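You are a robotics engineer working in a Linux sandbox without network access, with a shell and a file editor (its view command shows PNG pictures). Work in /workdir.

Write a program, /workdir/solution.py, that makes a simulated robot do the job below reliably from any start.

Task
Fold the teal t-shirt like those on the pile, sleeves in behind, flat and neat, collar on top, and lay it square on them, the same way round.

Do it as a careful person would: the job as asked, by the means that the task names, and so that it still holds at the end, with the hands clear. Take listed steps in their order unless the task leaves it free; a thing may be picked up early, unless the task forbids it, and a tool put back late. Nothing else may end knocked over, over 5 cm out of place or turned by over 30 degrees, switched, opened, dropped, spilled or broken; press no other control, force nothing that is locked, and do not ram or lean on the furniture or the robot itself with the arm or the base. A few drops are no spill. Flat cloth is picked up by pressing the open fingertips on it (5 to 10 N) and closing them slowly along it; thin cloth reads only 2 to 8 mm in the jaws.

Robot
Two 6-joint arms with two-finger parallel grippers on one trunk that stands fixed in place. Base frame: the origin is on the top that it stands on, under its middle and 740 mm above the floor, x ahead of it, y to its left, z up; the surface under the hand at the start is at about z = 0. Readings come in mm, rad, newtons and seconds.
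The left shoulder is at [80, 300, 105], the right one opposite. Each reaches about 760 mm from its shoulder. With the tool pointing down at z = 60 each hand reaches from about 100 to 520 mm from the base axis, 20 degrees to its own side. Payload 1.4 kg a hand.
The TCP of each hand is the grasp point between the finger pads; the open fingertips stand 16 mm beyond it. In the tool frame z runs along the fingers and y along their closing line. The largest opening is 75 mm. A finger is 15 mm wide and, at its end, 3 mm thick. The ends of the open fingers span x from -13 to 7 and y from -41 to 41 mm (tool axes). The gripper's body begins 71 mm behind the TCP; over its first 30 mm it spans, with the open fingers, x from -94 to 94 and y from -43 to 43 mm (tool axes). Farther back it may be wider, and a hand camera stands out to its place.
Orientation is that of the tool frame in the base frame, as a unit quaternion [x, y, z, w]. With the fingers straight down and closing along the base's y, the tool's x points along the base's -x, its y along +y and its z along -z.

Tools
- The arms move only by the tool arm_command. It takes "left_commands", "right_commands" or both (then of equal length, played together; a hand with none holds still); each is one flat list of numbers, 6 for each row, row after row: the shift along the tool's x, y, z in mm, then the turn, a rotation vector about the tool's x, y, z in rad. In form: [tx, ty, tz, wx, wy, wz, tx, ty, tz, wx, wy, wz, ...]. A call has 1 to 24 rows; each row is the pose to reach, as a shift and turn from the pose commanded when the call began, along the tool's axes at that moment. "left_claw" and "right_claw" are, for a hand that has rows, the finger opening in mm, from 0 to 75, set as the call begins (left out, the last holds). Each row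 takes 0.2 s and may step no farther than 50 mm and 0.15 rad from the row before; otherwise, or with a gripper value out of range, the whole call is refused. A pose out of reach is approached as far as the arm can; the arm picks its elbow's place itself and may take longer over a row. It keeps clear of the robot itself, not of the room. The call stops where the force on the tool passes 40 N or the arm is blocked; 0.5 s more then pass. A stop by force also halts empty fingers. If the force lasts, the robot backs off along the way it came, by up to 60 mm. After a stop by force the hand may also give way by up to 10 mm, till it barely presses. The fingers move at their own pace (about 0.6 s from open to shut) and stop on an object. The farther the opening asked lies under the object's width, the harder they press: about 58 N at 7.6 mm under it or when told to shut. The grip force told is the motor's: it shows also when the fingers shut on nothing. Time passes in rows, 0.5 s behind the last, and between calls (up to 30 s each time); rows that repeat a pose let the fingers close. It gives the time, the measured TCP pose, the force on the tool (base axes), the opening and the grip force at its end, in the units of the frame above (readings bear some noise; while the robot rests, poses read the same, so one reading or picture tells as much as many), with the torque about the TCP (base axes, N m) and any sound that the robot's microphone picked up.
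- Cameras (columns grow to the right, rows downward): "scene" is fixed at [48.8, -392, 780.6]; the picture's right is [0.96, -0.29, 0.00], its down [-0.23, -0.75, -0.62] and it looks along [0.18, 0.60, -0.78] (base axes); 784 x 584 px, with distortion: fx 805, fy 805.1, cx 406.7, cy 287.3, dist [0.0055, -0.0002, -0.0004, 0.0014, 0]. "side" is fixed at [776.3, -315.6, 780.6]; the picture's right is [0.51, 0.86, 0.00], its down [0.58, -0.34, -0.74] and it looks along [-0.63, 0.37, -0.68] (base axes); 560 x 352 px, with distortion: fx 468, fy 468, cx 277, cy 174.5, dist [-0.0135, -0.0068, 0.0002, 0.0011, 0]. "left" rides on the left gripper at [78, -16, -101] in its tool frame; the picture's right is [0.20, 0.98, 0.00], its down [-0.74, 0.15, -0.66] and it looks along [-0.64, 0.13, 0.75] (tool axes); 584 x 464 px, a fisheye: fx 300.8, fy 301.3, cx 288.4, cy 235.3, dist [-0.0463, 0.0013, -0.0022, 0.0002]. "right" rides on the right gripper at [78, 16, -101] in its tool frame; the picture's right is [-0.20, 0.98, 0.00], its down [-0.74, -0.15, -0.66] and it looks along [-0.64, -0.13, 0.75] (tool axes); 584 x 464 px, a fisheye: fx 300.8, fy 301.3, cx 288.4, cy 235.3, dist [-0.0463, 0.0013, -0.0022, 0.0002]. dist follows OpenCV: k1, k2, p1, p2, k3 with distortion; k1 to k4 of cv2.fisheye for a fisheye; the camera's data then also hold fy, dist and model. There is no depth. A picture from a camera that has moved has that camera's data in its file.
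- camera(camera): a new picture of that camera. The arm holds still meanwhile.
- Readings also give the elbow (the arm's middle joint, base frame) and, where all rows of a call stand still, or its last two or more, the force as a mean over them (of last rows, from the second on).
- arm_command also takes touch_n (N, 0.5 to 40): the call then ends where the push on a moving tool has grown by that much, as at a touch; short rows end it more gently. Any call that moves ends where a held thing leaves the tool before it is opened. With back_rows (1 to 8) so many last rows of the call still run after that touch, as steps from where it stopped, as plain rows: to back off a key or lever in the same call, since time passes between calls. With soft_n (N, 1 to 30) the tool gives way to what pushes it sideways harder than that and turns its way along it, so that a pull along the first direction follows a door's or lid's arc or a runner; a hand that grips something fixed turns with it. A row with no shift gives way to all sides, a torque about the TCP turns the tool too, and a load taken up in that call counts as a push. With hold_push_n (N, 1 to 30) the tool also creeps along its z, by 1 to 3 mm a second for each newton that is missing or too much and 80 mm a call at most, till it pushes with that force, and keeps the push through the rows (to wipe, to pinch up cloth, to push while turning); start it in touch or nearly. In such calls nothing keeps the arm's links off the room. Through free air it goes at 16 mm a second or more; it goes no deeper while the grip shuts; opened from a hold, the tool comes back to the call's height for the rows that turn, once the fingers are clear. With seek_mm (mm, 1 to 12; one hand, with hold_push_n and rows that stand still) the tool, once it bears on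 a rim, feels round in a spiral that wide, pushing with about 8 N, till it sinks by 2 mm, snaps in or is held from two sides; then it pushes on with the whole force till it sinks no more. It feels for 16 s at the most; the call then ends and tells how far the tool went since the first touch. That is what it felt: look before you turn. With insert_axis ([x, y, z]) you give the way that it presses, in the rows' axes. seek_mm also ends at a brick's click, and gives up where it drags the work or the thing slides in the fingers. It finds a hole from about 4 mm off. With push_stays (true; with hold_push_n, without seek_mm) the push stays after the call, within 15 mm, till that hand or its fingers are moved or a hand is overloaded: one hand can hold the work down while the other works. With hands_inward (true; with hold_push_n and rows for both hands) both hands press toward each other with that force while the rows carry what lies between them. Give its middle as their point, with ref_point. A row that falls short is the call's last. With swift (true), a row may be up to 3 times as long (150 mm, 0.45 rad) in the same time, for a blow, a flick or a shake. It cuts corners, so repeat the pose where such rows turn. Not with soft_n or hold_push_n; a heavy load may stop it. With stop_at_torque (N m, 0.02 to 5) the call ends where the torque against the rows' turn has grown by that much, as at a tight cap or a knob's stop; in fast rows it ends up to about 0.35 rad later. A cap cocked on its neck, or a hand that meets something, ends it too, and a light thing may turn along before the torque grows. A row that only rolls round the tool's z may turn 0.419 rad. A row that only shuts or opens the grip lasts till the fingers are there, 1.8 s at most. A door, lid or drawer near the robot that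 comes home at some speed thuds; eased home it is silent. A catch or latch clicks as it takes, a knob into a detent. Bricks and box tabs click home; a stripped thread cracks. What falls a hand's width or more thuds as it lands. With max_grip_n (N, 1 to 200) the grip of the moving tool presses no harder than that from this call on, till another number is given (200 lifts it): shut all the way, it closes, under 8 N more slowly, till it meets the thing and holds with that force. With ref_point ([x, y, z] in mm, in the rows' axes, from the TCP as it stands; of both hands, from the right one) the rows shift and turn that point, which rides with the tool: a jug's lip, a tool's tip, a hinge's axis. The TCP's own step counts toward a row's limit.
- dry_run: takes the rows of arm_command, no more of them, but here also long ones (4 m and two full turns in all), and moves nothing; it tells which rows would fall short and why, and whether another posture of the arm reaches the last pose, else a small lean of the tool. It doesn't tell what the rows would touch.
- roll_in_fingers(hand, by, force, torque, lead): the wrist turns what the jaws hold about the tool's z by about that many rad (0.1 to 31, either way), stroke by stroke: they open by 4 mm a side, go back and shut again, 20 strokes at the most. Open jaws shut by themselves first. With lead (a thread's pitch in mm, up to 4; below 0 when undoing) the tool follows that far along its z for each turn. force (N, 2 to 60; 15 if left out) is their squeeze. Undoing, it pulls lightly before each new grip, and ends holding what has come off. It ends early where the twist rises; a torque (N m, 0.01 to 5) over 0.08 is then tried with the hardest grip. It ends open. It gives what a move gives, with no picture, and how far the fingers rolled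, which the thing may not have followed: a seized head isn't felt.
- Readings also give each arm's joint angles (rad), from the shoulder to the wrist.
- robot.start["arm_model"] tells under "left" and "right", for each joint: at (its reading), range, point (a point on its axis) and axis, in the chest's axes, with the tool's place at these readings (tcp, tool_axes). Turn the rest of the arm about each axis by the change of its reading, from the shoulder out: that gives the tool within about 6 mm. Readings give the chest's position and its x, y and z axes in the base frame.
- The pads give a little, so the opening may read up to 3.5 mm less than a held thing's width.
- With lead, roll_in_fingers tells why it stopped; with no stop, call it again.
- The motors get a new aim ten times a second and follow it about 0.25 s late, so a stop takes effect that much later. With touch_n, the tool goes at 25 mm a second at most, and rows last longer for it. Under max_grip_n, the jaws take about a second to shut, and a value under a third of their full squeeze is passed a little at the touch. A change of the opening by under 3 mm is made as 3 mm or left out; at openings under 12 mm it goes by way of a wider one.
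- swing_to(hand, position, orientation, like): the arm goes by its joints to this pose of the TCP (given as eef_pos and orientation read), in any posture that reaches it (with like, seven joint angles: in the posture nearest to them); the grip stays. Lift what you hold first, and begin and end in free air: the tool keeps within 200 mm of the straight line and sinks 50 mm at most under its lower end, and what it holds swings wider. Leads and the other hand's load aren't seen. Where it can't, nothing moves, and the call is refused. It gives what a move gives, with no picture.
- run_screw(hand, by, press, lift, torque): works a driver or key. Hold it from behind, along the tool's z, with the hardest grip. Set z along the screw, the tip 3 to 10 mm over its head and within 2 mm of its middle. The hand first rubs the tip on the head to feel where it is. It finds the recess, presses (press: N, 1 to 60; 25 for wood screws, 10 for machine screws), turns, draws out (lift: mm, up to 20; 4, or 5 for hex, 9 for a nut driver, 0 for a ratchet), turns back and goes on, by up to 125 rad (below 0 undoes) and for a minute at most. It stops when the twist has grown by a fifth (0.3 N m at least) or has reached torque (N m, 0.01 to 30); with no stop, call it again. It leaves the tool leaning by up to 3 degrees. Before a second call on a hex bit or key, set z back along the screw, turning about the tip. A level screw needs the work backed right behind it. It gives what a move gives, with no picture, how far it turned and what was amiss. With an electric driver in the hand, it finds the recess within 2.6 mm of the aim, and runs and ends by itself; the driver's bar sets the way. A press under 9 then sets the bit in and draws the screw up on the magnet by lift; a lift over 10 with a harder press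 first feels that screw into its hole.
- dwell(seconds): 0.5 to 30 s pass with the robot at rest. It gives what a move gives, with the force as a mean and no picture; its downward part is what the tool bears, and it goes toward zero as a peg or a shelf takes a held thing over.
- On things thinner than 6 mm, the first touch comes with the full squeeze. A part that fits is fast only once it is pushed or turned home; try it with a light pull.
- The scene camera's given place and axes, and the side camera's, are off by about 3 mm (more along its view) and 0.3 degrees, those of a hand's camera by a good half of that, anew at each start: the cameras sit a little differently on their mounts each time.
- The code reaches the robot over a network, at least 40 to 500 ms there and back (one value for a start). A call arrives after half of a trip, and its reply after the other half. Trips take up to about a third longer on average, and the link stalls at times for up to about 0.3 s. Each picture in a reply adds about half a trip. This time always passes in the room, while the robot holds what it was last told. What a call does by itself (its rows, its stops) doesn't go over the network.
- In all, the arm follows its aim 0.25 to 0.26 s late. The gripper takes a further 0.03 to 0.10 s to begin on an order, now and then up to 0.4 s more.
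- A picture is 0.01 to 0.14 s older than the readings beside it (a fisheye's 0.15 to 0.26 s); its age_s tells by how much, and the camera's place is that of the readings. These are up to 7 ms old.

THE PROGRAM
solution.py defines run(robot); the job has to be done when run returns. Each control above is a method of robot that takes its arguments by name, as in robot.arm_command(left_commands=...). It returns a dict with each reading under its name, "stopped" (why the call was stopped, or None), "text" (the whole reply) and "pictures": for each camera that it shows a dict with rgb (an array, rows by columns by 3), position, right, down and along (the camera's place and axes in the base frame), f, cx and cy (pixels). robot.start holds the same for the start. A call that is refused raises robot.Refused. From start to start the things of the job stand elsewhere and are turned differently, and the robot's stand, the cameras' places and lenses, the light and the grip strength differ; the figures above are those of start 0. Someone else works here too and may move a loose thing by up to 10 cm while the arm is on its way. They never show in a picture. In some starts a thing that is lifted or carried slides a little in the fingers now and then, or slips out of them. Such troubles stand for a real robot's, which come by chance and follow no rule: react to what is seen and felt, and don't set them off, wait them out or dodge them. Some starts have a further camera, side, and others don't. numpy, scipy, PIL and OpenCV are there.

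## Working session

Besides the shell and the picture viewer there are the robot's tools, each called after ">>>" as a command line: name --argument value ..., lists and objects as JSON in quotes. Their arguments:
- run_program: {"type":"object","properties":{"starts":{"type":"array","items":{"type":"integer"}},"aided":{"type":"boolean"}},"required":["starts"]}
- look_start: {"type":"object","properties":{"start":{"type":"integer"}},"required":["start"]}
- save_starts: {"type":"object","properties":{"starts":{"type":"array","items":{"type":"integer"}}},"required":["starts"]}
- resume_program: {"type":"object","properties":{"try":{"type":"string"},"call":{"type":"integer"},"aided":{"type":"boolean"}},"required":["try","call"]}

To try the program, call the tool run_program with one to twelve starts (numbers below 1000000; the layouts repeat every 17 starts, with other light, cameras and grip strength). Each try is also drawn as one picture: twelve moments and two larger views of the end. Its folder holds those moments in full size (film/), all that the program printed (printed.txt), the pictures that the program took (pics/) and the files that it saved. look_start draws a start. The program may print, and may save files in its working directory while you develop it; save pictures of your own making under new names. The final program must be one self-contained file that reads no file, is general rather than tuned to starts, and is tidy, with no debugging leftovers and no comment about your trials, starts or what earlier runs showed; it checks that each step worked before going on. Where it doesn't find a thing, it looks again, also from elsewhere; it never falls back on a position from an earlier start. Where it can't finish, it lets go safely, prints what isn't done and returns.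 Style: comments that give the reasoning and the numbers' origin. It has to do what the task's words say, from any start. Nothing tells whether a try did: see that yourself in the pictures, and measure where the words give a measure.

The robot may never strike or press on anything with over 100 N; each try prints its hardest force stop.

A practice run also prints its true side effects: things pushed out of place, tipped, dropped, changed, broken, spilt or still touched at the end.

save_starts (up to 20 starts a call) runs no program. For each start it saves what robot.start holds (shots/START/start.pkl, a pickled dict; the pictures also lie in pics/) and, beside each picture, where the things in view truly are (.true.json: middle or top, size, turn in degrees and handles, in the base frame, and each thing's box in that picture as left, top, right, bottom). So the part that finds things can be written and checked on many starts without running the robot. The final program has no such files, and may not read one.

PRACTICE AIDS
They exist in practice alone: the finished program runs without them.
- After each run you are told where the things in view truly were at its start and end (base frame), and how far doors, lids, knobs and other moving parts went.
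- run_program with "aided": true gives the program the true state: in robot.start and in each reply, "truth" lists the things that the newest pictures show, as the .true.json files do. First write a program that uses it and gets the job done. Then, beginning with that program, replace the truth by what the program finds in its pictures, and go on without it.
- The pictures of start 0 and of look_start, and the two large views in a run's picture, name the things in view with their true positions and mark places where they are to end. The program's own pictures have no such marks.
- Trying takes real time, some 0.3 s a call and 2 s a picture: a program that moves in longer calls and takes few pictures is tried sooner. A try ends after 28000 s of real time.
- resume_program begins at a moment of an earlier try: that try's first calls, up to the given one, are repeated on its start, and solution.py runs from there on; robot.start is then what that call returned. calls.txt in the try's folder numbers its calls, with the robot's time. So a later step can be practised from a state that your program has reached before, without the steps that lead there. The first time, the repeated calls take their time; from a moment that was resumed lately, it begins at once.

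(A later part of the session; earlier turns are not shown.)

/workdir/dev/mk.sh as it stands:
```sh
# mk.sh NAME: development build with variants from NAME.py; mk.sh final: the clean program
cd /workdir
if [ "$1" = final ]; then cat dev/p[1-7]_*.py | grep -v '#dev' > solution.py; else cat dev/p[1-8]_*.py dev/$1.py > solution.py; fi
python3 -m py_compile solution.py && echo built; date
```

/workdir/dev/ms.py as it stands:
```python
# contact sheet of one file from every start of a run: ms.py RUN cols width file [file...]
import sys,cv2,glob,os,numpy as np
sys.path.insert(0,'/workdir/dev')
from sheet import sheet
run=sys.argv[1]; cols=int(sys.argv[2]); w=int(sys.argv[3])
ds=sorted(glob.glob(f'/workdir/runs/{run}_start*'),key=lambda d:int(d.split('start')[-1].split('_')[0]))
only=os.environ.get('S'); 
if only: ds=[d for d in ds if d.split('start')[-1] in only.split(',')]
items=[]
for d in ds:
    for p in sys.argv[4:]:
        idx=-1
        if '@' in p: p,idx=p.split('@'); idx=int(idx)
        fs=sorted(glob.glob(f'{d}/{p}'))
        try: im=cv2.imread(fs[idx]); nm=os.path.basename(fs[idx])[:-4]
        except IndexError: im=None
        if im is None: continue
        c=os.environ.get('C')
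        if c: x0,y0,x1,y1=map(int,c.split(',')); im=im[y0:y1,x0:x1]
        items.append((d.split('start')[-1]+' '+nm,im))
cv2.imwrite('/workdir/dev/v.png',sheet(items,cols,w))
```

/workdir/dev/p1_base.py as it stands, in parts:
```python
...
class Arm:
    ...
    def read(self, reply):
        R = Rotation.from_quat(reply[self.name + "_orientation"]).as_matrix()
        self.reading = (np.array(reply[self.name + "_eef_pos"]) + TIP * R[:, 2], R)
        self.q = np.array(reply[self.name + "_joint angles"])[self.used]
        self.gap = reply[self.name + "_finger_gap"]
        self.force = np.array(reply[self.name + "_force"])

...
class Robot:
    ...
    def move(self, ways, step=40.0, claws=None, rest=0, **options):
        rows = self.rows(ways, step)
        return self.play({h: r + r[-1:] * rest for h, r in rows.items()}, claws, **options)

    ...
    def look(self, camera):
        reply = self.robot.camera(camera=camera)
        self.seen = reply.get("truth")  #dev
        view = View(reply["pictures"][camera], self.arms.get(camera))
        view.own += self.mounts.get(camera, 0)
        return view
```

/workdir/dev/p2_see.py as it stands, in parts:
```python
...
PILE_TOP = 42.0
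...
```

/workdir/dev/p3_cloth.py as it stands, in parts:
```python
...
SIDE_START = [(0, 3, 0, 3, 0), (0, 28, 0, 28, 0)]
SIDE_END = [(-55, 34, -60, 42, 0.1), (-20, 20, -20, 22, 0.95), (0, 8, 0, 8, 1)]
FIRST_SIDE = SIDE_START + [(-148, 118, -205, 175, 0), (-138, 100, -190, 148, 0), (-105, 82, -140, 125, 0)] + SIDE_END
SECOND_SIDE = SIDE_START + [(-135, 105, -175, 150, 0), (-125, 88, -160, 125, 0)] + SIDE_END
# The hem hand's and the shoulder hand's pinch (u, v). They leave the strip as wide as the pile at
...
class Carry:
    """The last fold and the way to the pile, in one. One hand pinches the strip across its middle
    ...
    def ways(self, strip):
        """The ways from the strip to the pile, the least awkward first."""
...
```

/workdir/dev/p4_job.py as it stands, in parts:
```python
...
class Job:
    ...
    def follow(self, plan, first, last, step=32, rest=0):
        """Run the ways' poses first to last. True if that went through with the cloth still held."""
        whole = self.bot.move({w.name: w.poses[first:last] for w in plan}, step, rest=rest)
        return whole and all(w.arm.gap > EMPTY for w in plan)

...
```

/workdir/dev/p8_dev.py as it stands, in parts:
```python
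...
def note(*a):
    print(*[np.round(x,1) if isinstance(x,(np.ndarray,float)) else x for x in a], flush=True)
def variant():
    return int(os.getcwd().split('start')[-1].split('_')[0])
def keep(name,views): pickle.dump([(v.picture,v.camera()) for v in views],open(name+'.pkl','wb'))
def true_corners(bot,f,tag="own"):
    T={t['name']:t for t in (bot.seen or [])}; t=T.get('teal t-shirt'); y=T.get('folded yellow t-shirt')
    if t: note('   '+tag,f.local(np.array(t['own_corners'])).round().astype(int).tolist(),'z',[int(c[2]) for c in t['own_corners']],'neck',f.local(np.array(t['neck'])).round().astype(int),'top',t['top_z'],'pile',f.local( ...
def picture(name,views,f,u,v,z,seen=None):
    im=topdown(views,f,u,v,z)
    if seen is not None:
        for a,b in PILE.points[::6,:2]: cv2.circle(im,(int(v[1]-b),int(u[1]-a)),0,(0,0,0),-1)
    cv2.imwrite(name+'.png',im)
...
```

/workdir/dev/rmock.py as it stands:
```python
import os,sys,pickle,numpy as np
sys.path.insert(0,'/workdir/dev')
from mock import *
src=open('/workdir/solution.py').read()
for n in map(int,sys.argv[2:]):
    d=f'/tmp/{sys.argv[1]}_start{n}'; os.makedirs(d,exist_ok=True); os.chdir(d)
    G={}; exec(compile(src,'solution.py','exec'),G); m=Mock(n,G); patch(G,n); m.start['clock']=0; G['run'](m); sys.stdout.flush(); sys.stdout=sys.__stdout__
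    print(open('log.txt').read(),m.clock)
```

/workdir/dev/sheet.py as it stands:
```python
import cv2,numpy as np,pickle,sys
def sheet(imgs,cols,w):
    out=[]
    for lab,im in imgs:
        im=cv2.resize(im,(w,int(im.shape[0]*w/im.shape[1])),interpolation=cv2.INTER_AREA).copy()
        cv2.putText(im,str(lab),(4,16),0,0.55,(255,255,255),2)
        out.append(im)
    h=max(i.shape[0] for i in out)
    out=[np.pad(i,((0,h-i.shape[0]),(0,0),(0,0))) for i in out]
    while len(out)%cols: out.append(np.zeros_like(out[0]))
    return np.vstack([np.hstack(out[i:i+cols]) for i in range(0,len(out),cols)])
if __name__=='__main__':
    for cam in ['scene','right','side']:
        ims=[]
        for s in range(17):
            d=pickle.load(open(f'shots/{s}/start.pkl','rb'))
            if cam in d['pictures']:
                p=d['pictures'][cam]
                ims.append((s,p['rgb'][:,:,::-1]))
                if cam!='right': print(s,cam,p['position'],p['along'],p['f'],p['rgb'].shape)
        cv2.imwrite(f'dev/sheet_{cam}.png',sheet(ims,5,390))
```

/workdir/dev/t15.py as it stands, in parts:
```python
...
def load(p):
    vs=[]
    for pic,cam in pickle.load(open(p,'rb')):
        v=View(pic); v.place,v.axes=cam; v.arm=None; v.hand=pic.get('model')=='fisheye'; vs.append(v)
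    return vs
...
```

View /workdir/dev/v1.png

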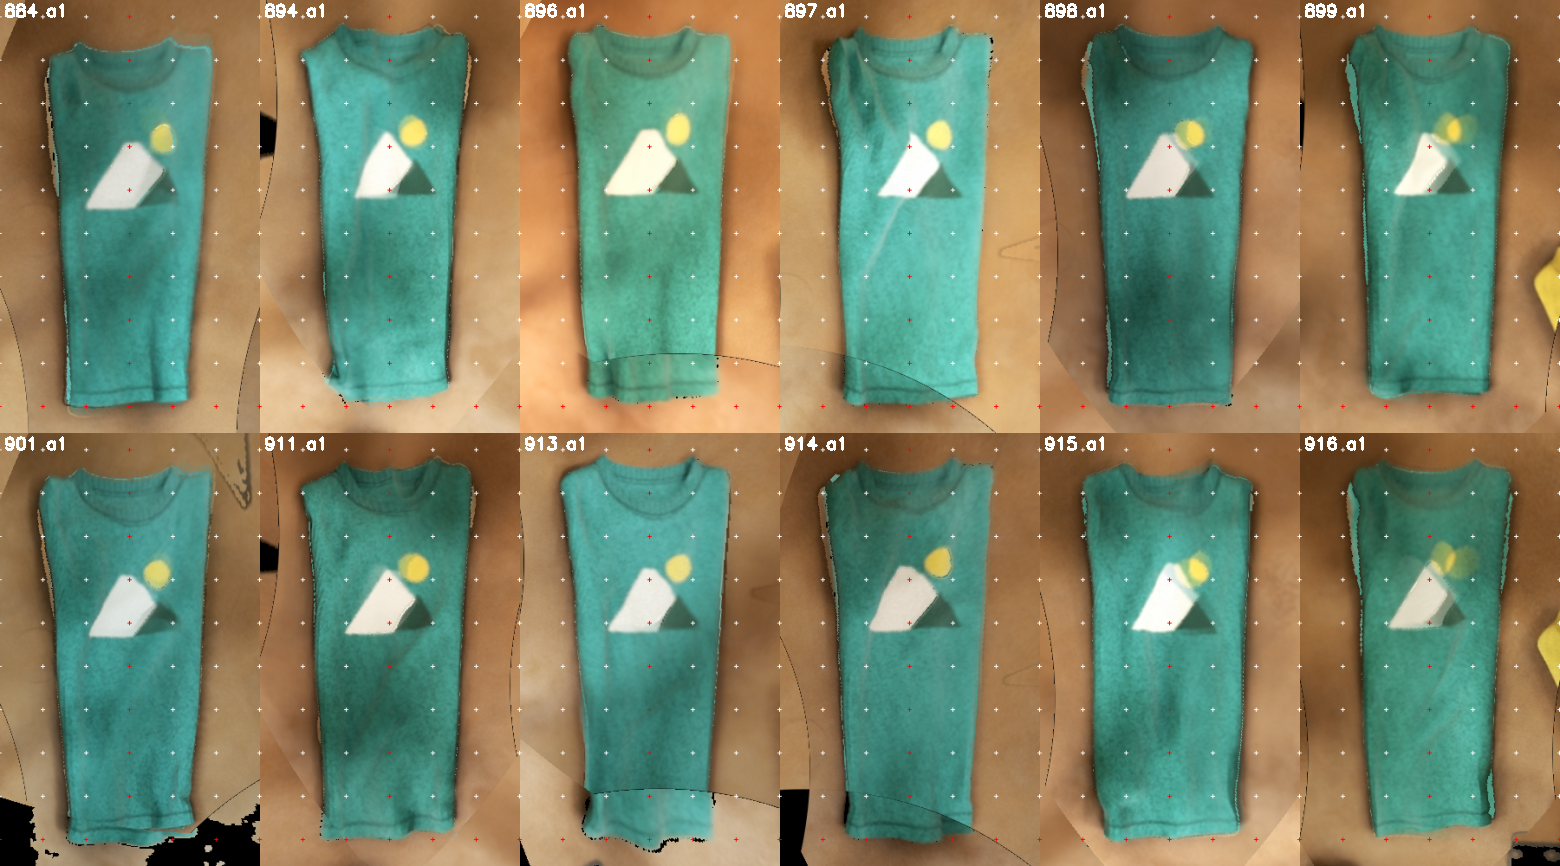

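View /workdir/dev/v.png

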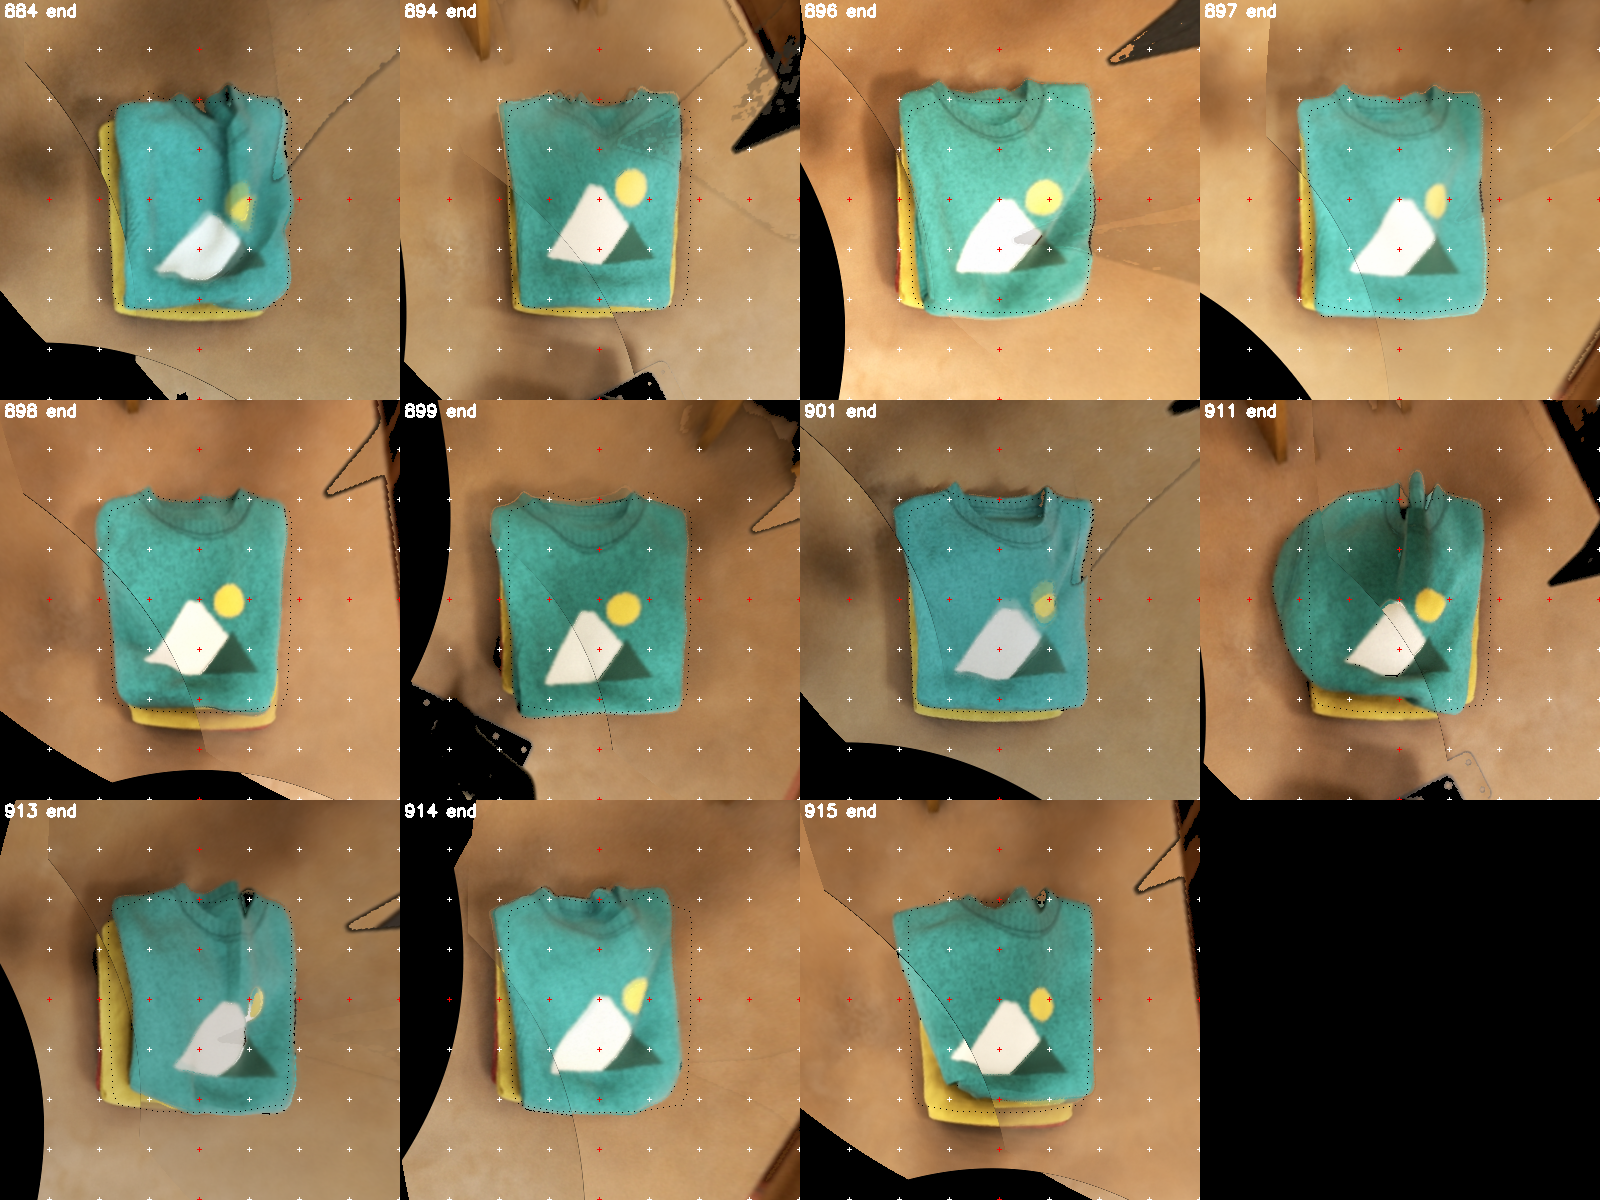

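```bash
cd /workdir/dev; cat > t29.py <<'E'
import sys,re,glob,numpy as np
num=lambda s:[float(x) for x in re.findall(r'-?\d+\.?\d*',s)]
for run in sys.argv[1:]:
  for d in sorted(glob.glob(f'/workdir/runs/{run}_start*')):
    L=[l.strip() for l in open(d+'/log.txt')]; n=int(d.split('start')[-1]); g=lambda k:[l for l in L if l.startswith(k)]
    if not g('RESULT'): continue
    h=num(g('hover')[-1]); r=num(g('RESULT')[0]); o=num(g('over')[0]); gr=num(g('grip')[0]); sh=num(g('shut')[-1]); dn=num(g('down')[-1])
    ow=g('own'); nk=num(re.search(r'neck (\[.*?\])',ow[-1]).group(1)); nk1=num(re.search(r'neck (\[.*?\])',ow[-2]).group(1)); pl=num(re.search(r'pile (\[.*?\])',ow[-1]).group(1))
    c=num(ow[-1].split('None')[1]); c1=num(ow[-2].split('None')[1])
    print(n,'L%2d'%(n%17),'flip %2d pitch %3d roll %d'%(gr[0],gr[1],gr[6]),'hover v %5.1f yaw %4.1f'%(h[4],h[5]),'over v %4.1f'%o[1],'| gap %.1f'%sh[3],'| sh c %5.1f w %3.0f near c %5.1f'%((r[1]+r[3])/2,r[3]-r[1],(r[5]+r[7])/2),'neck',nk,'strip neck/c',nk1[1],c1[1],'c',c,'pile',pl)
E
python3 t29.py 037 040
```

```text
816 L 0 flip -1 pitch   6 roll 50 hover v  -0.1 yaw -0.3 over v  2.3 | gap 6.7 | sh c -11.6 w 171 near c  -2.5 neck [103.0, -50.0] strip neck/c -9.0 0.0 c [-5.0, -7.0] pile [-1.0, 5.0]
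823 L 7 flip -1 pitch  12 roll 40 hover v  -3.8 yaw  0.7 over v  3.0 | gap 5.7 | sh c  -2.9 w 199 near c   3.5 neck [100.0, -9.0] strip neck/c -1.0 -1.0 c [-6.0, -3.0] pile [2.0, 5.0]
831 L15 flip -1 pitch -18 roll 50 hover v   2.0 yaw  0.3 over v  2.6 | gap 9.4 | sh c   4.6 w 179 near c  -0.5 neck [101.0, -1.0] strip neck/c -9.0 -4.0 c [-7.0, -2.0] pile [3.0, 1.0]
834 L 1 flip  1 pitch   6 roll 30 hover v   0.2 yaw -0.1 over v  3.1 | gap 8.1 | sh c   6.4 w 185 near c  -3.0 neck [103.0, 5.0] strip neck/c -1.0 -5.0 c [-10.0, 2.0] pile [0.0, -1.0]
845 L12 flip -1 pitch   6 roll 40 hover v  -1.7 yaw -0.7 over v  4.5 | gap 7.1 | sh c -10.5 w 172 near c  -5.5 neck [106.0, -28.0] strip neck/c -13.0 -3.0 c [-8.0, -8.0] pile [-1.0, 3.0]
852 L 2 flip -1 pitch   0 roll 30 hover v  -0.5 yaw  0.1 over v  0.5 | gap 6.8 | sh c   4.0 w 205 near c   0.5 neck [93.0, 7.0] strip neck/c -4.0 -5.0 c [-16.0, -2.0] pile [-4.0, 1.0]
861 L11 flip -1 pitch   0 roll 30 hover v   1.0 yaw -0.3 over v  1.5 | gap 6.6 | sh c   5.3 w 201 near c  -3.5 neck [111.0, 9.0] strip neck/c 1.0 3.0 c [-8.0, -1.0] pile [-2.0, 2.0]
864 L14 flip  1 pitch   6 roll 30 hover v  -0.8 yaw -0.7 over v -4.7 | gap 6.6 | sh c  -1.2 w 187 near c  -2.5 neck [100.0, 1.0] strip neck/c 5.0 -3.0 c [-10.0, 0.0] pile [-1.0, -1.0]
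870 L 3 flip -1 pitch   0 roll 30 hover v   4.3 yaw  0.1 over v  1.5 | gap 8.4 | sh c  -3.8 w 192 near c   3.5 neck [112.0, -1.0] strip neck/c 0.0 0.0 c [-8.0, -2.0] pile [-1.0, -2.0]
872 L 5 flip  1 pitch   6 roll 30 hover v   2.1 yaw -0.6 over v -12.1 | gap 6.2 | sh c  -7.1 w 179 near c  -3.5 neck [105.0, -31.0] strip neck/c 1.0 3.0 c [-7.0, 0.0] pile [1.0, -1.0]
880 L13 flip -1 pitch  12 roll 60 hover v   2.2 yaw -0.2 over v  0.9 | gap 6.7 | sh c   1.4 w 181 near c   3.5 neck [115.0, -12.0] strip neck/c -6.0 3.0 c [-3.0, 4.0] pile [3.0, 3.0]
884 L 0 flip -1 pitch   6 roll 50 hover v   0.6 yaw -0.2 over v  1.0 | gap 8.1 | sh c  -5.2 w 173 near c   0.0 neck [99.0, -32.0] strip neck/c -4.0 -1.0 c [-6.0, -3.0] pile [-1.0, 2.0]
894 L10 flip  1 pitch   0 roll 30 hover v   0.5 yaw -0.5 over v -1.6 | gap 7.2 | sh c   5.9 w 181 near c   0.5 neck [129.0, 3.0] strip neck/c 2.0 6.0 c [3.0, 6.0] pile [2.0, -2.0]
896 L12 flip -1 pitch   6 roll 40 hover v  -1.2 yaw -1.1 over v  4.5 | gap 6.7 | sh c   0.1 w 197 near c   0.5 neck [116.0, -2.0] strip neck/c -6.0 -1.0 c [-4.0, -4.0] pile [-3.0, 3.0]
897 L13 flip -1 pitch  12 roll 60 hover v   1.5 yaw -0.5 over v -1.7 | gap 7.8 | sh c   5.4 w 185 near c  -2.0 neck [109.0, -4.0] strip neck/c -3.0 -1.0 c [-11.0, 1.0] pile [-3.0, 2.0]
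898 L14 flip  1 pitch   6 roll 30 hover v   0.8 yaw -0.6 over v -0.4 | gap 6.5 | sh c   6.5 w 195 near c   2.0 neck [114.0, 4.0] strip neck/c 3.0 5.0 c [-4.0, 8.0] pile [-2.0, 3.0]
899 L15 flip -1 pitch -12 roll 40 hover v   0.7 yaw  0.2 over v  3.1 | gap 7.8 | sh c   7.1 w 195 near c  -6.5 neck [111.0, 13.0] strip neck/c 6.0 2.0 c [-6.0, 5.0] pile [4.0, 3.0]
901 L 0 flip -1 pitch   6 roll 50 hover v   3.6 yaw  0.4 over v  6.4 | gap 3.6 | sh c   5.6 w 194 near c  -7.0 neck [105.0, -14.0] strip neck/c -5.0 2.0 c [-9.0, 1.0] pile [-5.0, 4.0]
911 L10 flip  1 pitch   0 roll 30 hover v   1.2 yaw -0.1 over v -1.5 | gap 5.3 | sh c  12.0 w 200 near c  14.5 neck [117.0, -14.0] strip neck/c -1.0 2.0 c [-0.0, 11.0] pile [-2.0, -2.0]
913 L12 flip -1 pitch   6 roll 40 hover v  -0.9 yaw -0.6 over v  3.6 | gap 6.9 | sh c  -7.7 w 181 near c -16.5 neck [114.0, -36.0] strip neck/c -6.0 5.0 c [-6.0, -6.0] pile [-4.0, 3.0]
914 L13 flip -1 pitch  12 roll 60 hover v  -1.5 yaw -0.3 over v -0.5 | gap 4.7 | sh c   9.4 w 189 near c  -0.5 neck [109.0, -8.0] strip neck/c -3.0 1.0 c [-5.0, 3.0] pile [-3.0, 1.0]
915 L14 flip  1 pitch   6 roll 30 hover v  -0.1 yaw -0.5 over v  7.8 | gap 3.7 | sh c   7.9 w 206 near c  -9.0 neck [107.0, -8.0] strip neck/c 0.0 0.0 c [7.0, -1.0] pile [1.0, 4.0]
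```

```bash
cd /workdir/dev; python3 - <<'E'
import pickle,glob,cv2,numpy as np
from sheet import sheet
items=[]
for n in (816,884,913,901,896,897,823,899):
    d=glob.glob('/workdir/runs/0[34]*_start%d'%n)[0]
    V=pickle.load(open(d+'/over.pkl','rb'))
    im=V[0][0]['rgb'][...,::-1][20:330,40:400]
    items.append((str(n),cv2.resize(im,None,fx=1.1,fy=1.1)))
cv2.imwrite('v.png',sheet(items,4,396))
E
ls ../runs/040_start884/film
```

```text
00_0s.png
01_12s.png
02_22s.png
03_37s.png
04_52s.png
05_61s.png
06_67s.png
07_78s.png
08_89s.png
09_106s.png
10_114s.png
11_123s.png
```

View /workdir/dev/v.png

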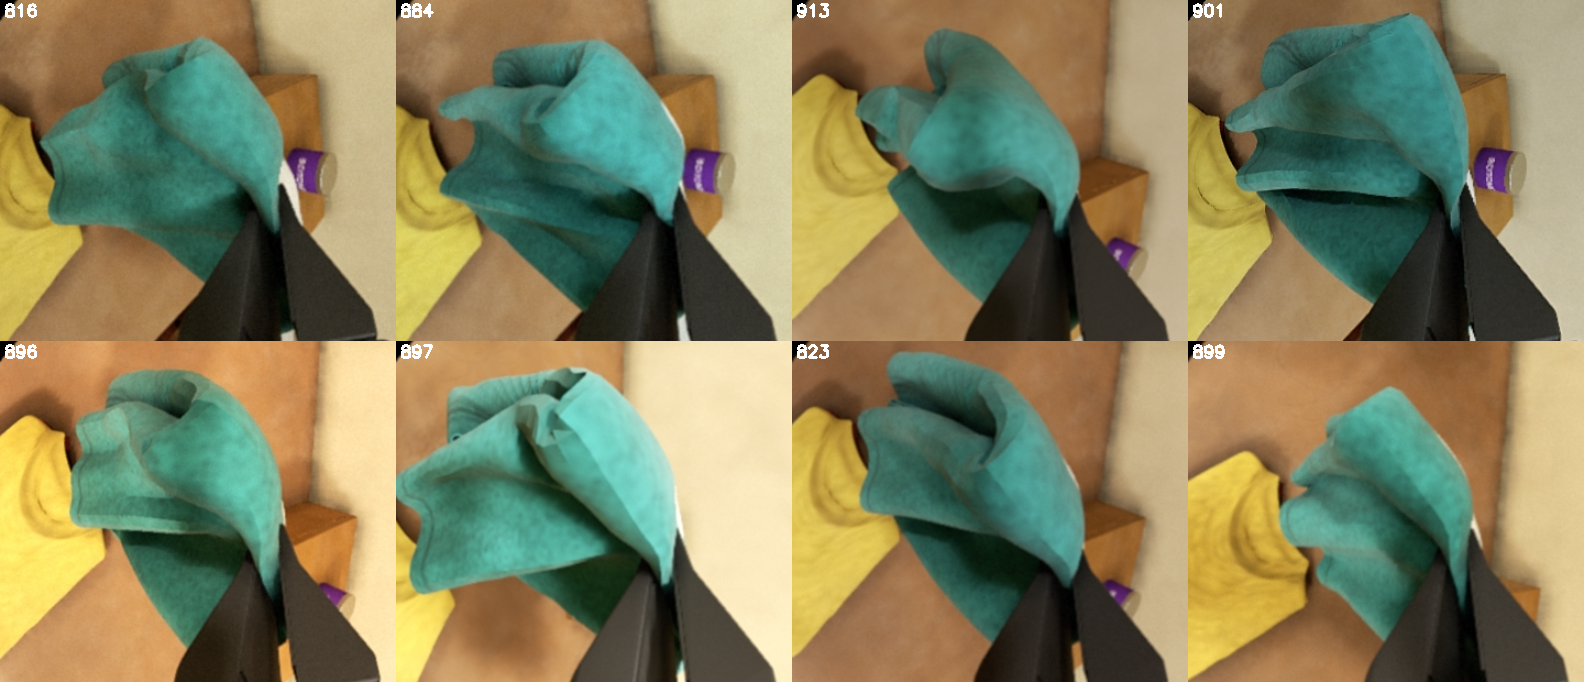

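```bash
cd /workdir/dev; python3 - <<'E'
def sub(f,a,b):
    s=open(f).read(); assert s.count(a)==1,(f,a,s.count(a)); open(f,'w').write(s.replace(a,b))
sub('p3_cloth.py','SECOND_SIDE = SIDE_START + [(-135, 105, -175, 150, 0), (-125, 88, -160, 125, 0)] + SIDE_END',
 'SECOND_SIDE = SIDE_START + [(-135, 105, -175, 152, 0), (-95, 95, -135, 138, 0), (-42, 42, -55, 58, 0),\n                            (-15, 18, -15, 20, 0), (0, 8, 0, 8, 0)]')
E
cat > e28.py <<'E'
T=PILE_TOP; H=Carry.HANG; HI=Carry.HIGH
LAYS={'now':Carry.LAY,
 'comb':[(150,HI-10,0),(155,T+H-30,0),(75,T+H-45,10),(-10,T+108,20),(-74,T+34,40),(-90,T+20,40)],
 'taut':[(118,HI,0),(122,T+H-12,0),(45,T+163,10),(-26,T+110,20),(-77,T+34,40),(-90,T+20,40)],
 'slack':[(112,HI,0),(108,T+H-12,0),(78,T+128,10),(5,T+66,20),(-68,T+30,40),(-90,T+20,40)]}
def follow_pile(self,way,strip):
    names=list(LAYS); n=variant(); names=names[n//17%4:]+names[:n//17%4]
    for i,nm in enumerate(names+names[:1]):
        C=type('C',(Carry,),{'LAY':LAYS[nm]})(way.arm,self.pile)
        C.costs=np.where(np.arange(22)==way.grip,C.costs,np.inf)
        o=next(C.ways(strip),None)
        if o is None: note('LAND',nm,'none'); continue
        self.follow([o],o.over-1,o.over,22,rest=3)
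        if i==4: return o
        ok=self.follow([o],o.over,-2)
        v=self.bot.look(way.name); keep('land_'+nm,[v]); cv2.imwrite('land%d.png'%i,v.picture['rgb'][...,::-1])
        note('LAND',nm,ok,[x[0] for x in o.info[3:]]); true_corners(self.bot,self.pile,'lnd')
        self.bot.move({o.name:o.poses[-3:o.over-2:-1]},32)
    return way
Job.follow_pile=follow_pile
E
sh mk.sh e28; python3 rmock.py x 0 12 2>&1 | grep -E "LAND|Error|error|done|File" ; python3 - <<'E'
print([k*17+l for k,l in ((54,0),(55,0),(56,0),(57,0),(54,12),(55,12),(56,7),(57,5))])
E
```

```text
built
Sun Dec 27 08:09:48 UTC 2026
LAND now True [60, 60, 30, 40, 40]
LAND comb True [70, 60, 50, 20, 40, 40]
LAND taut True [60, 60, 40, 20, 40, 40]
LAND slack True [60, 60, 40, 20, 40, 40]
LAND now True [50, 40, 20, 40, 40]
LAND comb True [50, 40, 30, 20, 40, 40]
LAND taut True [50, 40, 30, 20, 40, 40]
LAND slack True [50, 40, 20, 20, 40, 40]
[918, 935, 952, 969, 930, 947, 959, 974]
```

>>> run_program --starts '[918,935,952,969,930,947,959,974]' --aided true

```text
start 918: the program ran to its end; ended at 172 s after 81 calls; force stops 0; side effects: none; picture: runs/041_start918/film.png
truly, at the start (base frame, mm): teal t-shirt middle [302.0, -14.0, 2.0], its own corners (two of the hem, then the upper outer ends) [[25.0, -83.0, 2.0], [279.0, -299.0, 2.0], [568.0, -90.0, 3.0], [183.0, 236.0, 3.0]], the middle of its top edge [433.0, 140.0, 2.0], 100% lying open; folded yellow t-shirt middle [498.0, -328.0, 31.0], turned -35.0 degrees; folded red t-shirt middle [507.0, -318.0, 10.0], turned -37.0 degrees; starch tin middle [177.0, 559.0, 159.0], turned -45.0 degrees
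truly, at the end (base frame, mm): teal t-shirt middle [498.0, -332.0, 55.0], its own corners (two of the hem, then the upper outer ends) [[531.0, -258.0, 47.0], [553.0, -251.0, 52.0], [492.0, -249.0, 56.0], [570.0, -307.0, 59.0]], the middle of its top edge [561.0, -238.0, 49.0], 27% lying open; folded yellow t-shirt middle [498.0, -328.0, 31.0], turned -35.0 degrees; starch tin middle [177.0, 559.0, 159.0], turned -45.0 degrees; folded red t-shirt middle [507.0, -318.0, 10.0], turned -37.0 degrees; soap tin middle [85.0, 651.0, 139.0], turned -45.0 degrees

start 935: the program ran to its end; ended at 162 s after 81 calls; force stops 0; side effects: none; picture: runs/041_start935/film.png
truly, at the start (base frame, mm): teal t-shirt middle [302.0, -14.0, 2.0], its own corners (two of the hem, then the upper outer ends) [[25.0, -83.0, 2.0], [279.0, -299.0, 2.0], [568.0, -90.0, 3.0], [183.0, 236.0, 3.0]], the middle of its top edge [433.0, 140.0, 2.0], 100% lying open; folded yellow t-shirt middle [498.0, -328.0, 31.0], turned -35.0 degrees; folded red t-shirt middle [507.0, -318.0, 10.0], turned -37.0 degrees; starch tin middle [177.0, 559.0, 159.0], turned -45.0 degrees
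truly, at the end (base frame, mm): teal t-shirt middle [511.0, -323.0, 60.0], its own corners (two of the hem, then the upper outer ends) [[534.0, -279.0, 61.0], [528.0, -282.0, 43.0], [623.0, -273.0, 3.0], [559.0, -302.0, 52.0]], the middle of its top edge [571.0, -239.0, 39.0], 26% lying open; folded yellow t-shirt middle [498.0, -328.0, 31.0], turned -35.0 degrees; starch tin middle [177.0, 559.0, 159.0], turned -45.0 degrees; folded red t-shirt middle [507.0, -318.0, 10.0], turned -37.0 degrees; soap tin middle [85.0, 651.0, 139.0], turned -45.0 degrees

start 952: the program ran to its end; ended at 139 s after 81 calls; force stops 0; side effects: none; picture: runs/041_start952/film.png
truly, at the start (base frame, mm): teal t-shirt middle [302.0, -14.0, 2.0], its own corners (two of the hem, then the upper outer ends) [[25.0, -83.0, 2.0], [279.0, -299.0, 2.0], [568.0, -90.0, 3.0], [183.0, 236.0, 3.0]], the middle of its top edge [433.0, 140.0, 2.0], 100% lying open; folded yellow t-shirt middle [498.0, -328.0, 31.0], turned -35.0 degrees; folded red t-shirt middle [507.0, -318.0, 10.0], turned -37.0 degrees; starch tin middle [177.0, 559.0, 159.0], turned -45.0 degrees
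truly, at the end (base frame, mm): teal t-shirt middle [511.0, -319.0, 57.0], its own corners (two of the hem, then the upper outer ends) [[546.0, -275.0, 68.0], [522.0, -257.0, 47.0], [618.0, -245.0, 9.0], [557.0, -275.0, 64.0]], the middle of its top edge [581.0, -243.0, 68.0], 27% lying open; folded yellow t-shirt middle [498.0, -328.0, 31.0], turned -35.0 degrees; starch tin middle [177.0, 559.0, 159.0], turned -45.0 degrees; folded red t-shirt middle [507.0, -318.0, 10.0], turned -37.0 degrees; soap tin middle [85.0, 651.0, 139.0], turned -45.0 degrees

start 969: the program ran to its end; ended at 170 s after 81 calls; force stops 0; side effects: none; picture: runs/041_start969/film.png
truly, at the start (base frame, mm): teal t-shirt middle [302.0, -14.0, 2.0], its own corners (two of the hem, then the upper outer ends) [[25.0, -83.0, 2.0], [279.0, -299.0, 2.0], [568.0, -90.0, 3.0], [183.0, 236.0, 3.0]], the middle of its top edge [433.0, 140.0, 2.0], 100% lying open; folded yellow t-shirt middle [498.0, -328.0, 31.0], turned -35.0 degrees; folded red t-shirt middle [507.0, -318.0, 10.0], turned -37.0 degrees; starch tin middle [177.0, 559.0, 159.0], turned -45.0 degrees
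truly, at the end (base frame, mm): teal t-shirt middle [497.0, -329.0, 56.0], its own corners (two of the hem, then the upper outer ends) [[524.0, -255.0, 46.0], [526.0, -249.0, 58.0], [491.0, -250.0, 56.0], [549.0, -269.0, 65.0]], the middle of its top edge [583.0, -242.0, 62.0], 26% lying open; folded yellow t-shirt middle [498.0, -328.0, 31.0], turned -35.0 degrees; starch tin middle [177.0, 559.0, 159.0], turned -45.0 degrees; folded red t-shirt middle [507.0, -318.0, 10.0], turned -37.0 degrees

start 930: the program ran to its end; ended at 134 s after 80 calls; force stops 0; side effects: none; picture: runs/041_start930/film.png
truly, at the start (base frame, mm): teal t-shirt middle [280.0, -7.0, 2.0], its own corners (two of the hem, then the upper outer ends) [[13.0, -108.0, 2.0], [290.0, -292.0, 2.0], [553.0, -51.0, 3.0], [133.0, 228.0, 3.0]], the middle of its top edge [392.0, 162.0, 2.0], 100% lying open; folded yellow t-shirt middle [421.0, -280.0, 31.0], turned -24.0 degrees; folded red t-shirt middle [431.0, -273.0, 10.0], turned -27.0 degrees; starch tin middle [177.0, 559.0, 159.0], turned -45.0 degrees
truly, at the end (base frame, mm): teal t-shirt middle [424.0, -290.0, 57.0], its own corners (two of the hem, then the upper outer ends) [[465.0, -249.0, 51.0], [453.0, -232.0, 45.0], [408.0, -210.0, 43.0], [483.0, -230.0, 62.0]], the middle of its top edge [470.0, -176.0, 51.0], 28% lying open; folded yellow t-shirt middle [421.0, -281.0, 31.0], turned -24.0 degrees; folded red t-shirt middle [431.0, -273.0, 10.0], turned -27.0 degrees; starch tin middle [177.0, 559.0, 159.0], turned -45.0 degrees; soap tin middle [85.0, 651.0, 139.0], turned -45.0 degrees

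start 947: the program ran to its end; ended at 128 s after 80 calls; force stops 0; side effects: none; picture: runs/041_start947/film.png
truly, at the start (base frame, mm): teal t-shirt middle [280.0, -7.0, 2.0], its own corners (two of the hem, then the upper outer ends) [[13.0, -108.0, 2.0], [290.0, -292.0, 2.0], [553.0, -51.0, 3.0], [133.0, 228.0, 3.0]], the middle of its top edge [392.0, 162.0, 2.0], 100% lying open; folded yellow t-shirt middle [421.0, -280.0, 31.0], turned -24.0 degrees; folded red t-shirt middle [431.0, -273.0, 10.0], turned -27.0 degrees
truly, at the end (base frame, mm): teal t-shirt middle [430.0, -284.0, 59.0], its own corners (two of the hem, then the upper outer ends) [[416.0, -212.0, 63.0], [457.0, -260.0, 56.0], [407.0, -221.0, 59.0], [455.0, -187.0, 46.0]], the middle of its top edge [495.0, -185.0, 65.0], 27% lying open; folded yellow t-shirt middle [421.0, -281.0, 31.0], turned -24.0 degrees; folded red t-shirt middle [431.0, -273.0, 10.0], turned -27.0 degrees

start 959: the program ran to its end; ended at 137 s after 80 calls; force stops 0; side effects: none; picture: runs/041_start959/film.png
truly, at the start (base frame, mm): teal t-shirt middle [353.0, 84.0, 2.0], its own corners (two of the hem, then the upper outer ends) [[89.0, -23.0, 2.0], [364.0, -193.0, 7.0], [628.0, 45.0, 3.0], [202.0, 316.0, 2.0]], the middle of its top edge [462.0, 255.0, 2.0], 100% lying open; folded yellow t-shirt middle [423.0, -302.0, 31.0], turned -16.0 degrees; folded red t-shirt middle [435.0, -297.0, 10.0], turned -18.0 degrees
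truly, at the end (base frame, mm): teal t-shirt middle [436.0, -300.0, 54.0], its own corners (two of the hem, then the upper outer ends) [[448.0, -239.0, 52.0], [450.0, -239.0, 43.0], [556.0, -232.0, 1.0], [473.0, -251.0, 56.0]], the middle of its top edge [435.0, -192.0, 52.0], 31% lying open; folded yellow t-shirt middle [423.0, -302.0, 31.0], turned -16.0 degrees; folded red t-shirt middle [435.0, -297.0, 10.0], turned -18.0 degrees

start 974: the program ran to its end; ended at 170 s after 82 calls; force stops 0; side effects: none; picture: runs/041_start974/film.png
truly, at the start (base frame, mm): teal t-shirt middle [387.0, 105.0, 2.0], its own corners (two of the hem, then the upper outer ends) [[193.0, 314.0, 2.0], [127.0, -12.0, 2.0], [449.0, -165.0, 3.0], [550.0, 329.0, 3.0]], the middle of its top edge [586.0, 64.0, 2.0], 100% lying open; folded yellow t-shirt middle [295.0, -350.0, 31.0], turned -98.0 degrees; folded red t-shirt middle [304.0, -365.0, 10.0], turned -101.0 degrees; button tin middle [670.0, -460.0, 146.0], turned -90.0 degrees; starch tin middle [670.0, 520.0, 159.0], turned -90.0 degrees; soap tin middle [670.0, 650.0, 139.0], turned -90.0 degrees
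truly, at the end (base frame, mm): teal t-shirt middle [294.0, -351.0, 54.0], its own corners (two of the hem, then the upper outer ends) [[376.0, -367.0, 48.0], [366.0, -368.0, 53.0], [365.0, -319.0, 51.0], [362.0, -402.0, 59.0]], the middle of its top edge [410.0, -373.0, 40.0], 28% lying open; folded yellow t-shirt middle [295.0, -350.0, 31.0], turned -98.0 degrees; folded red t-shirt middle [304.0, -365.0, 10.0], turned -101.0 degrees; button tin middle [670.0, -460.0, 146.0], turned -90.0 degrees; starch tin middle [670.0, 520.0, 159.0], turned -90.0 degrees
```

```bash
cd /workdir/dev; cat > t30.py <<'E'
import sys,re,glob,numpy as np
num=lambda s:[float(x) for x in re.findall(r'-?\d+\.?\d*',s)]
for run in sys.argv[1:]:
  for d in sorted(glob.glob(f'/workdir/runs/{run}_start*')):
    L=[l.strip() for l in open(d+'/log.txt')]; n=int(d.split('start')[-1]); g=lambda k:[l for l in L if l.startswith(k)]
    print(n,'L%d'%(n%17),'gap',num(g('shut')[-1])[3],g('grip')[-1][:24])
    for a,b in zip([x for x in g('LAND') if 'none' not in x]+['LAND final'],g('lnd')+g('own')[-1:]):
        c=eval(re.search(r'(\[\[.*?\]\])',b).group(1))
        print('    %-6s'%a.split()[1],'neck',num(re.search(r'neck (\[.*?\])',b).group(1)),'top',re.search(r'top ([\d.]+)',b).group(1),'slv',c[2],c[3],'hem',c[1],c[0])
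E
python3 t30.py 041; C=60,0,584,400 python3 ms.py 041 8 200 land0.png land1.png land2.png land3.png; cp v.png v1.png;  python3 ms.py 041 4 400 end.png
```

```text
918 L0 gap 6.2 grip flip -1 pitch 6 0 1
    taut   neck [102.0, -4.0] top 87.0 slv [50, 50] [48, -35] hem [75, 23] [60, 19]
    slack  neck [96.0, -9.0] top 87.0 slv [52, 45] [50, -46] hem [64, 4] [51, 5]
    now    neck [102.0, -2.0] top 87.0 slv [54, 51] [52, -43] hem [79, 7] [61, 10]
    comb   neck [107.0, 2.0] top 88.0 slv [60, 52] [55, -43] hem [91, 7] [78, 16]
    final  neck [107.0, 1.0] top 78.0 slv [59, 53] [54, -45] hem [91, 1] [73, 15]
930 L12 gap 6.8 grip flip -1 pitch 6 0 2
    taut   neck [110.0, -8.0] top 89.0 slv [61, 51] [58, -42] hem [40, -10] [32, -19]
    slack  neck [109.0, -1.0] top 87.0 slv [59, 50] [65, -33] hem [50, -15] [42, -31]
    now    neck [110.0, -6.0] top 87.0 slv [61, 51] [65, -36] hem [51, -14] [41, -28]
    comb   neck [111.0, -3.0] top 85.0 slv [62, 52] [66, -37] hem [58, -9] [47, -28]
    final  neck [110.0, -4.0] top 80.0 slv [54, 40] [66, -37] hem [52, -10] [41, -28]
935 L0 gap 3.8 grip flip -1 pitch 6 0 1
    slack  neck [108.0, 0.0] top 89.0 slv [97, 27] [59, -30] hem [64, -29] [53, 0]
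    now    neck [110.0, 14.0] top 89.0 slv [124, 1] [61, -26] hem [51, -12] [66, -4]
    comb   neck [112.0, 15.0] top 84.0 slv [128, -26] [60, -28] hem [76, 1] [80, 5]
    taut   neck [111.0, 7.0] top 88.0 slv [126, -57] [57, -32] hem [73, 9] [80, -2]
    final  neck [113.0, -10.0] top 96.0 slv [113, -72] [53, -34] hem [53, 3] [59, -1]
947 L12 gap 5.9 grip flip -1 pitch 6 0 2
    slack  neck [108.0, -43.0] top 92.0 slv [46, 47] [76, -38] hem [45, -5] [41, 6]
    now    neck [112.0, -40.0] top 92.0 slv [55, 42] [89, -29] hem [47, -9] [62, 25]
    comb   neck [112.0, -46.0] top 85.0 slv [57, 39] [98, -17] hem [52, -12] [78, 22]
    taut   neck [112.0, -36.0] top 85.0 slv [56, 36] [107, 5] hem [34, -29] [82, 38]
    final  neck [113.0, -31.0] top 92.0 slv [45, 37] [95, 6] hem [29, -25] [57, 32]
952 L0 gap 7.8 grip flip -1 pitch 6 0 1
    now    neck [106.0, -17.0] top 86.0 slv [123, -14] [69, -26] hem [59, -1] [54, -3]
    comb   neck [105.0, -4.0] top 87.0 slv [136, -28] [70, -18] hem [78, 6] [64, 2]
    taut   neck [112.0, -2.0] top 86.0 slv [134, -47] [73, -14] hem [73, 21] [65, -2]
    slack  neck [108.0, -13.0] top 88.0 slv [135, -38] [67, -17] hem [59, 29] [59, -3]
    final  neck [115.0, -15.0] top 91.0 slv [135, -46] [75, -13] hem [70, 26] [69, -4]
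959 L7 gap 5.1 grip flip -1 pitch 12 10
    now    neck [98.0, 14.0] top 93.0 slv [67, -35] [56, -28] hem [74, -12] [66, 1]
    comb   neck [94.0, 19.0] top 95.0 slv [116, -98] [56, -26] hem [63, 4] [79, 4]
    taut   neck [104.0, 21.0] top 89.0 slv [104, -102] [58, -28] hem [78, 2] [75, -2]
    slack  neck [103.0, 12.0] top 91.0 slv [104, -106] [55, -35] hem [66, -3] [53, -11]
    final  neck [107.0, 18.0] top 87.0 slv [98, -109] [59, -33] hem [65, -8] [65, -6]
969 L0 gap 7.3 grip flip -1 pitch 6 0 1
    comb   neck [108.0, -30.0] top 100.0 slv [50, 58] [44, -12] hem [77, 9] [65, 2]
    taut   neck [110.0, -31.0] top 91.0 slv [47, 55] [49, -22] hem [74, 15] [63, 8]
    slack  neck [115.0, -19.0] top 91.0 slv [62, 48] [73, -17] hem [70, 14] [57, 11]
    now    neck [116.0, -18.0] top 90.0 slv [62, 48] [75, -9] hem [68, 23] [57, 18]
    final  neck [115.0, -22.0] top 83.0 slv [57, 50] [74, -9] hem [78, 21] [72, 20]
974 L5 gap 6.0 grip flip 1 pitch 0 10 3
    comb   neck [117.0, -7.0] top 95.0 slv [69, 46] [68, -48] hem [74, -12] [84, -4]
    taut   neck [118.0, -4.0] top 93.0 slv [65, 48] [70, -44] hem [72, -8] [74, -4]
    slack  neck [119.0, -13.0] top 92.0 slv [70, 39] [76, -47] hem [66, -12] [63, -9]
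    now    neck [120.0, -11.0] top 93.0 slv [68, 38] [78, -46] hem [71, -11] [79, -2]
    final  neck [119.0, -9.0] top 79.0 slv [67, 39] [76, -44] hem [75, -10] [85, -7]
```

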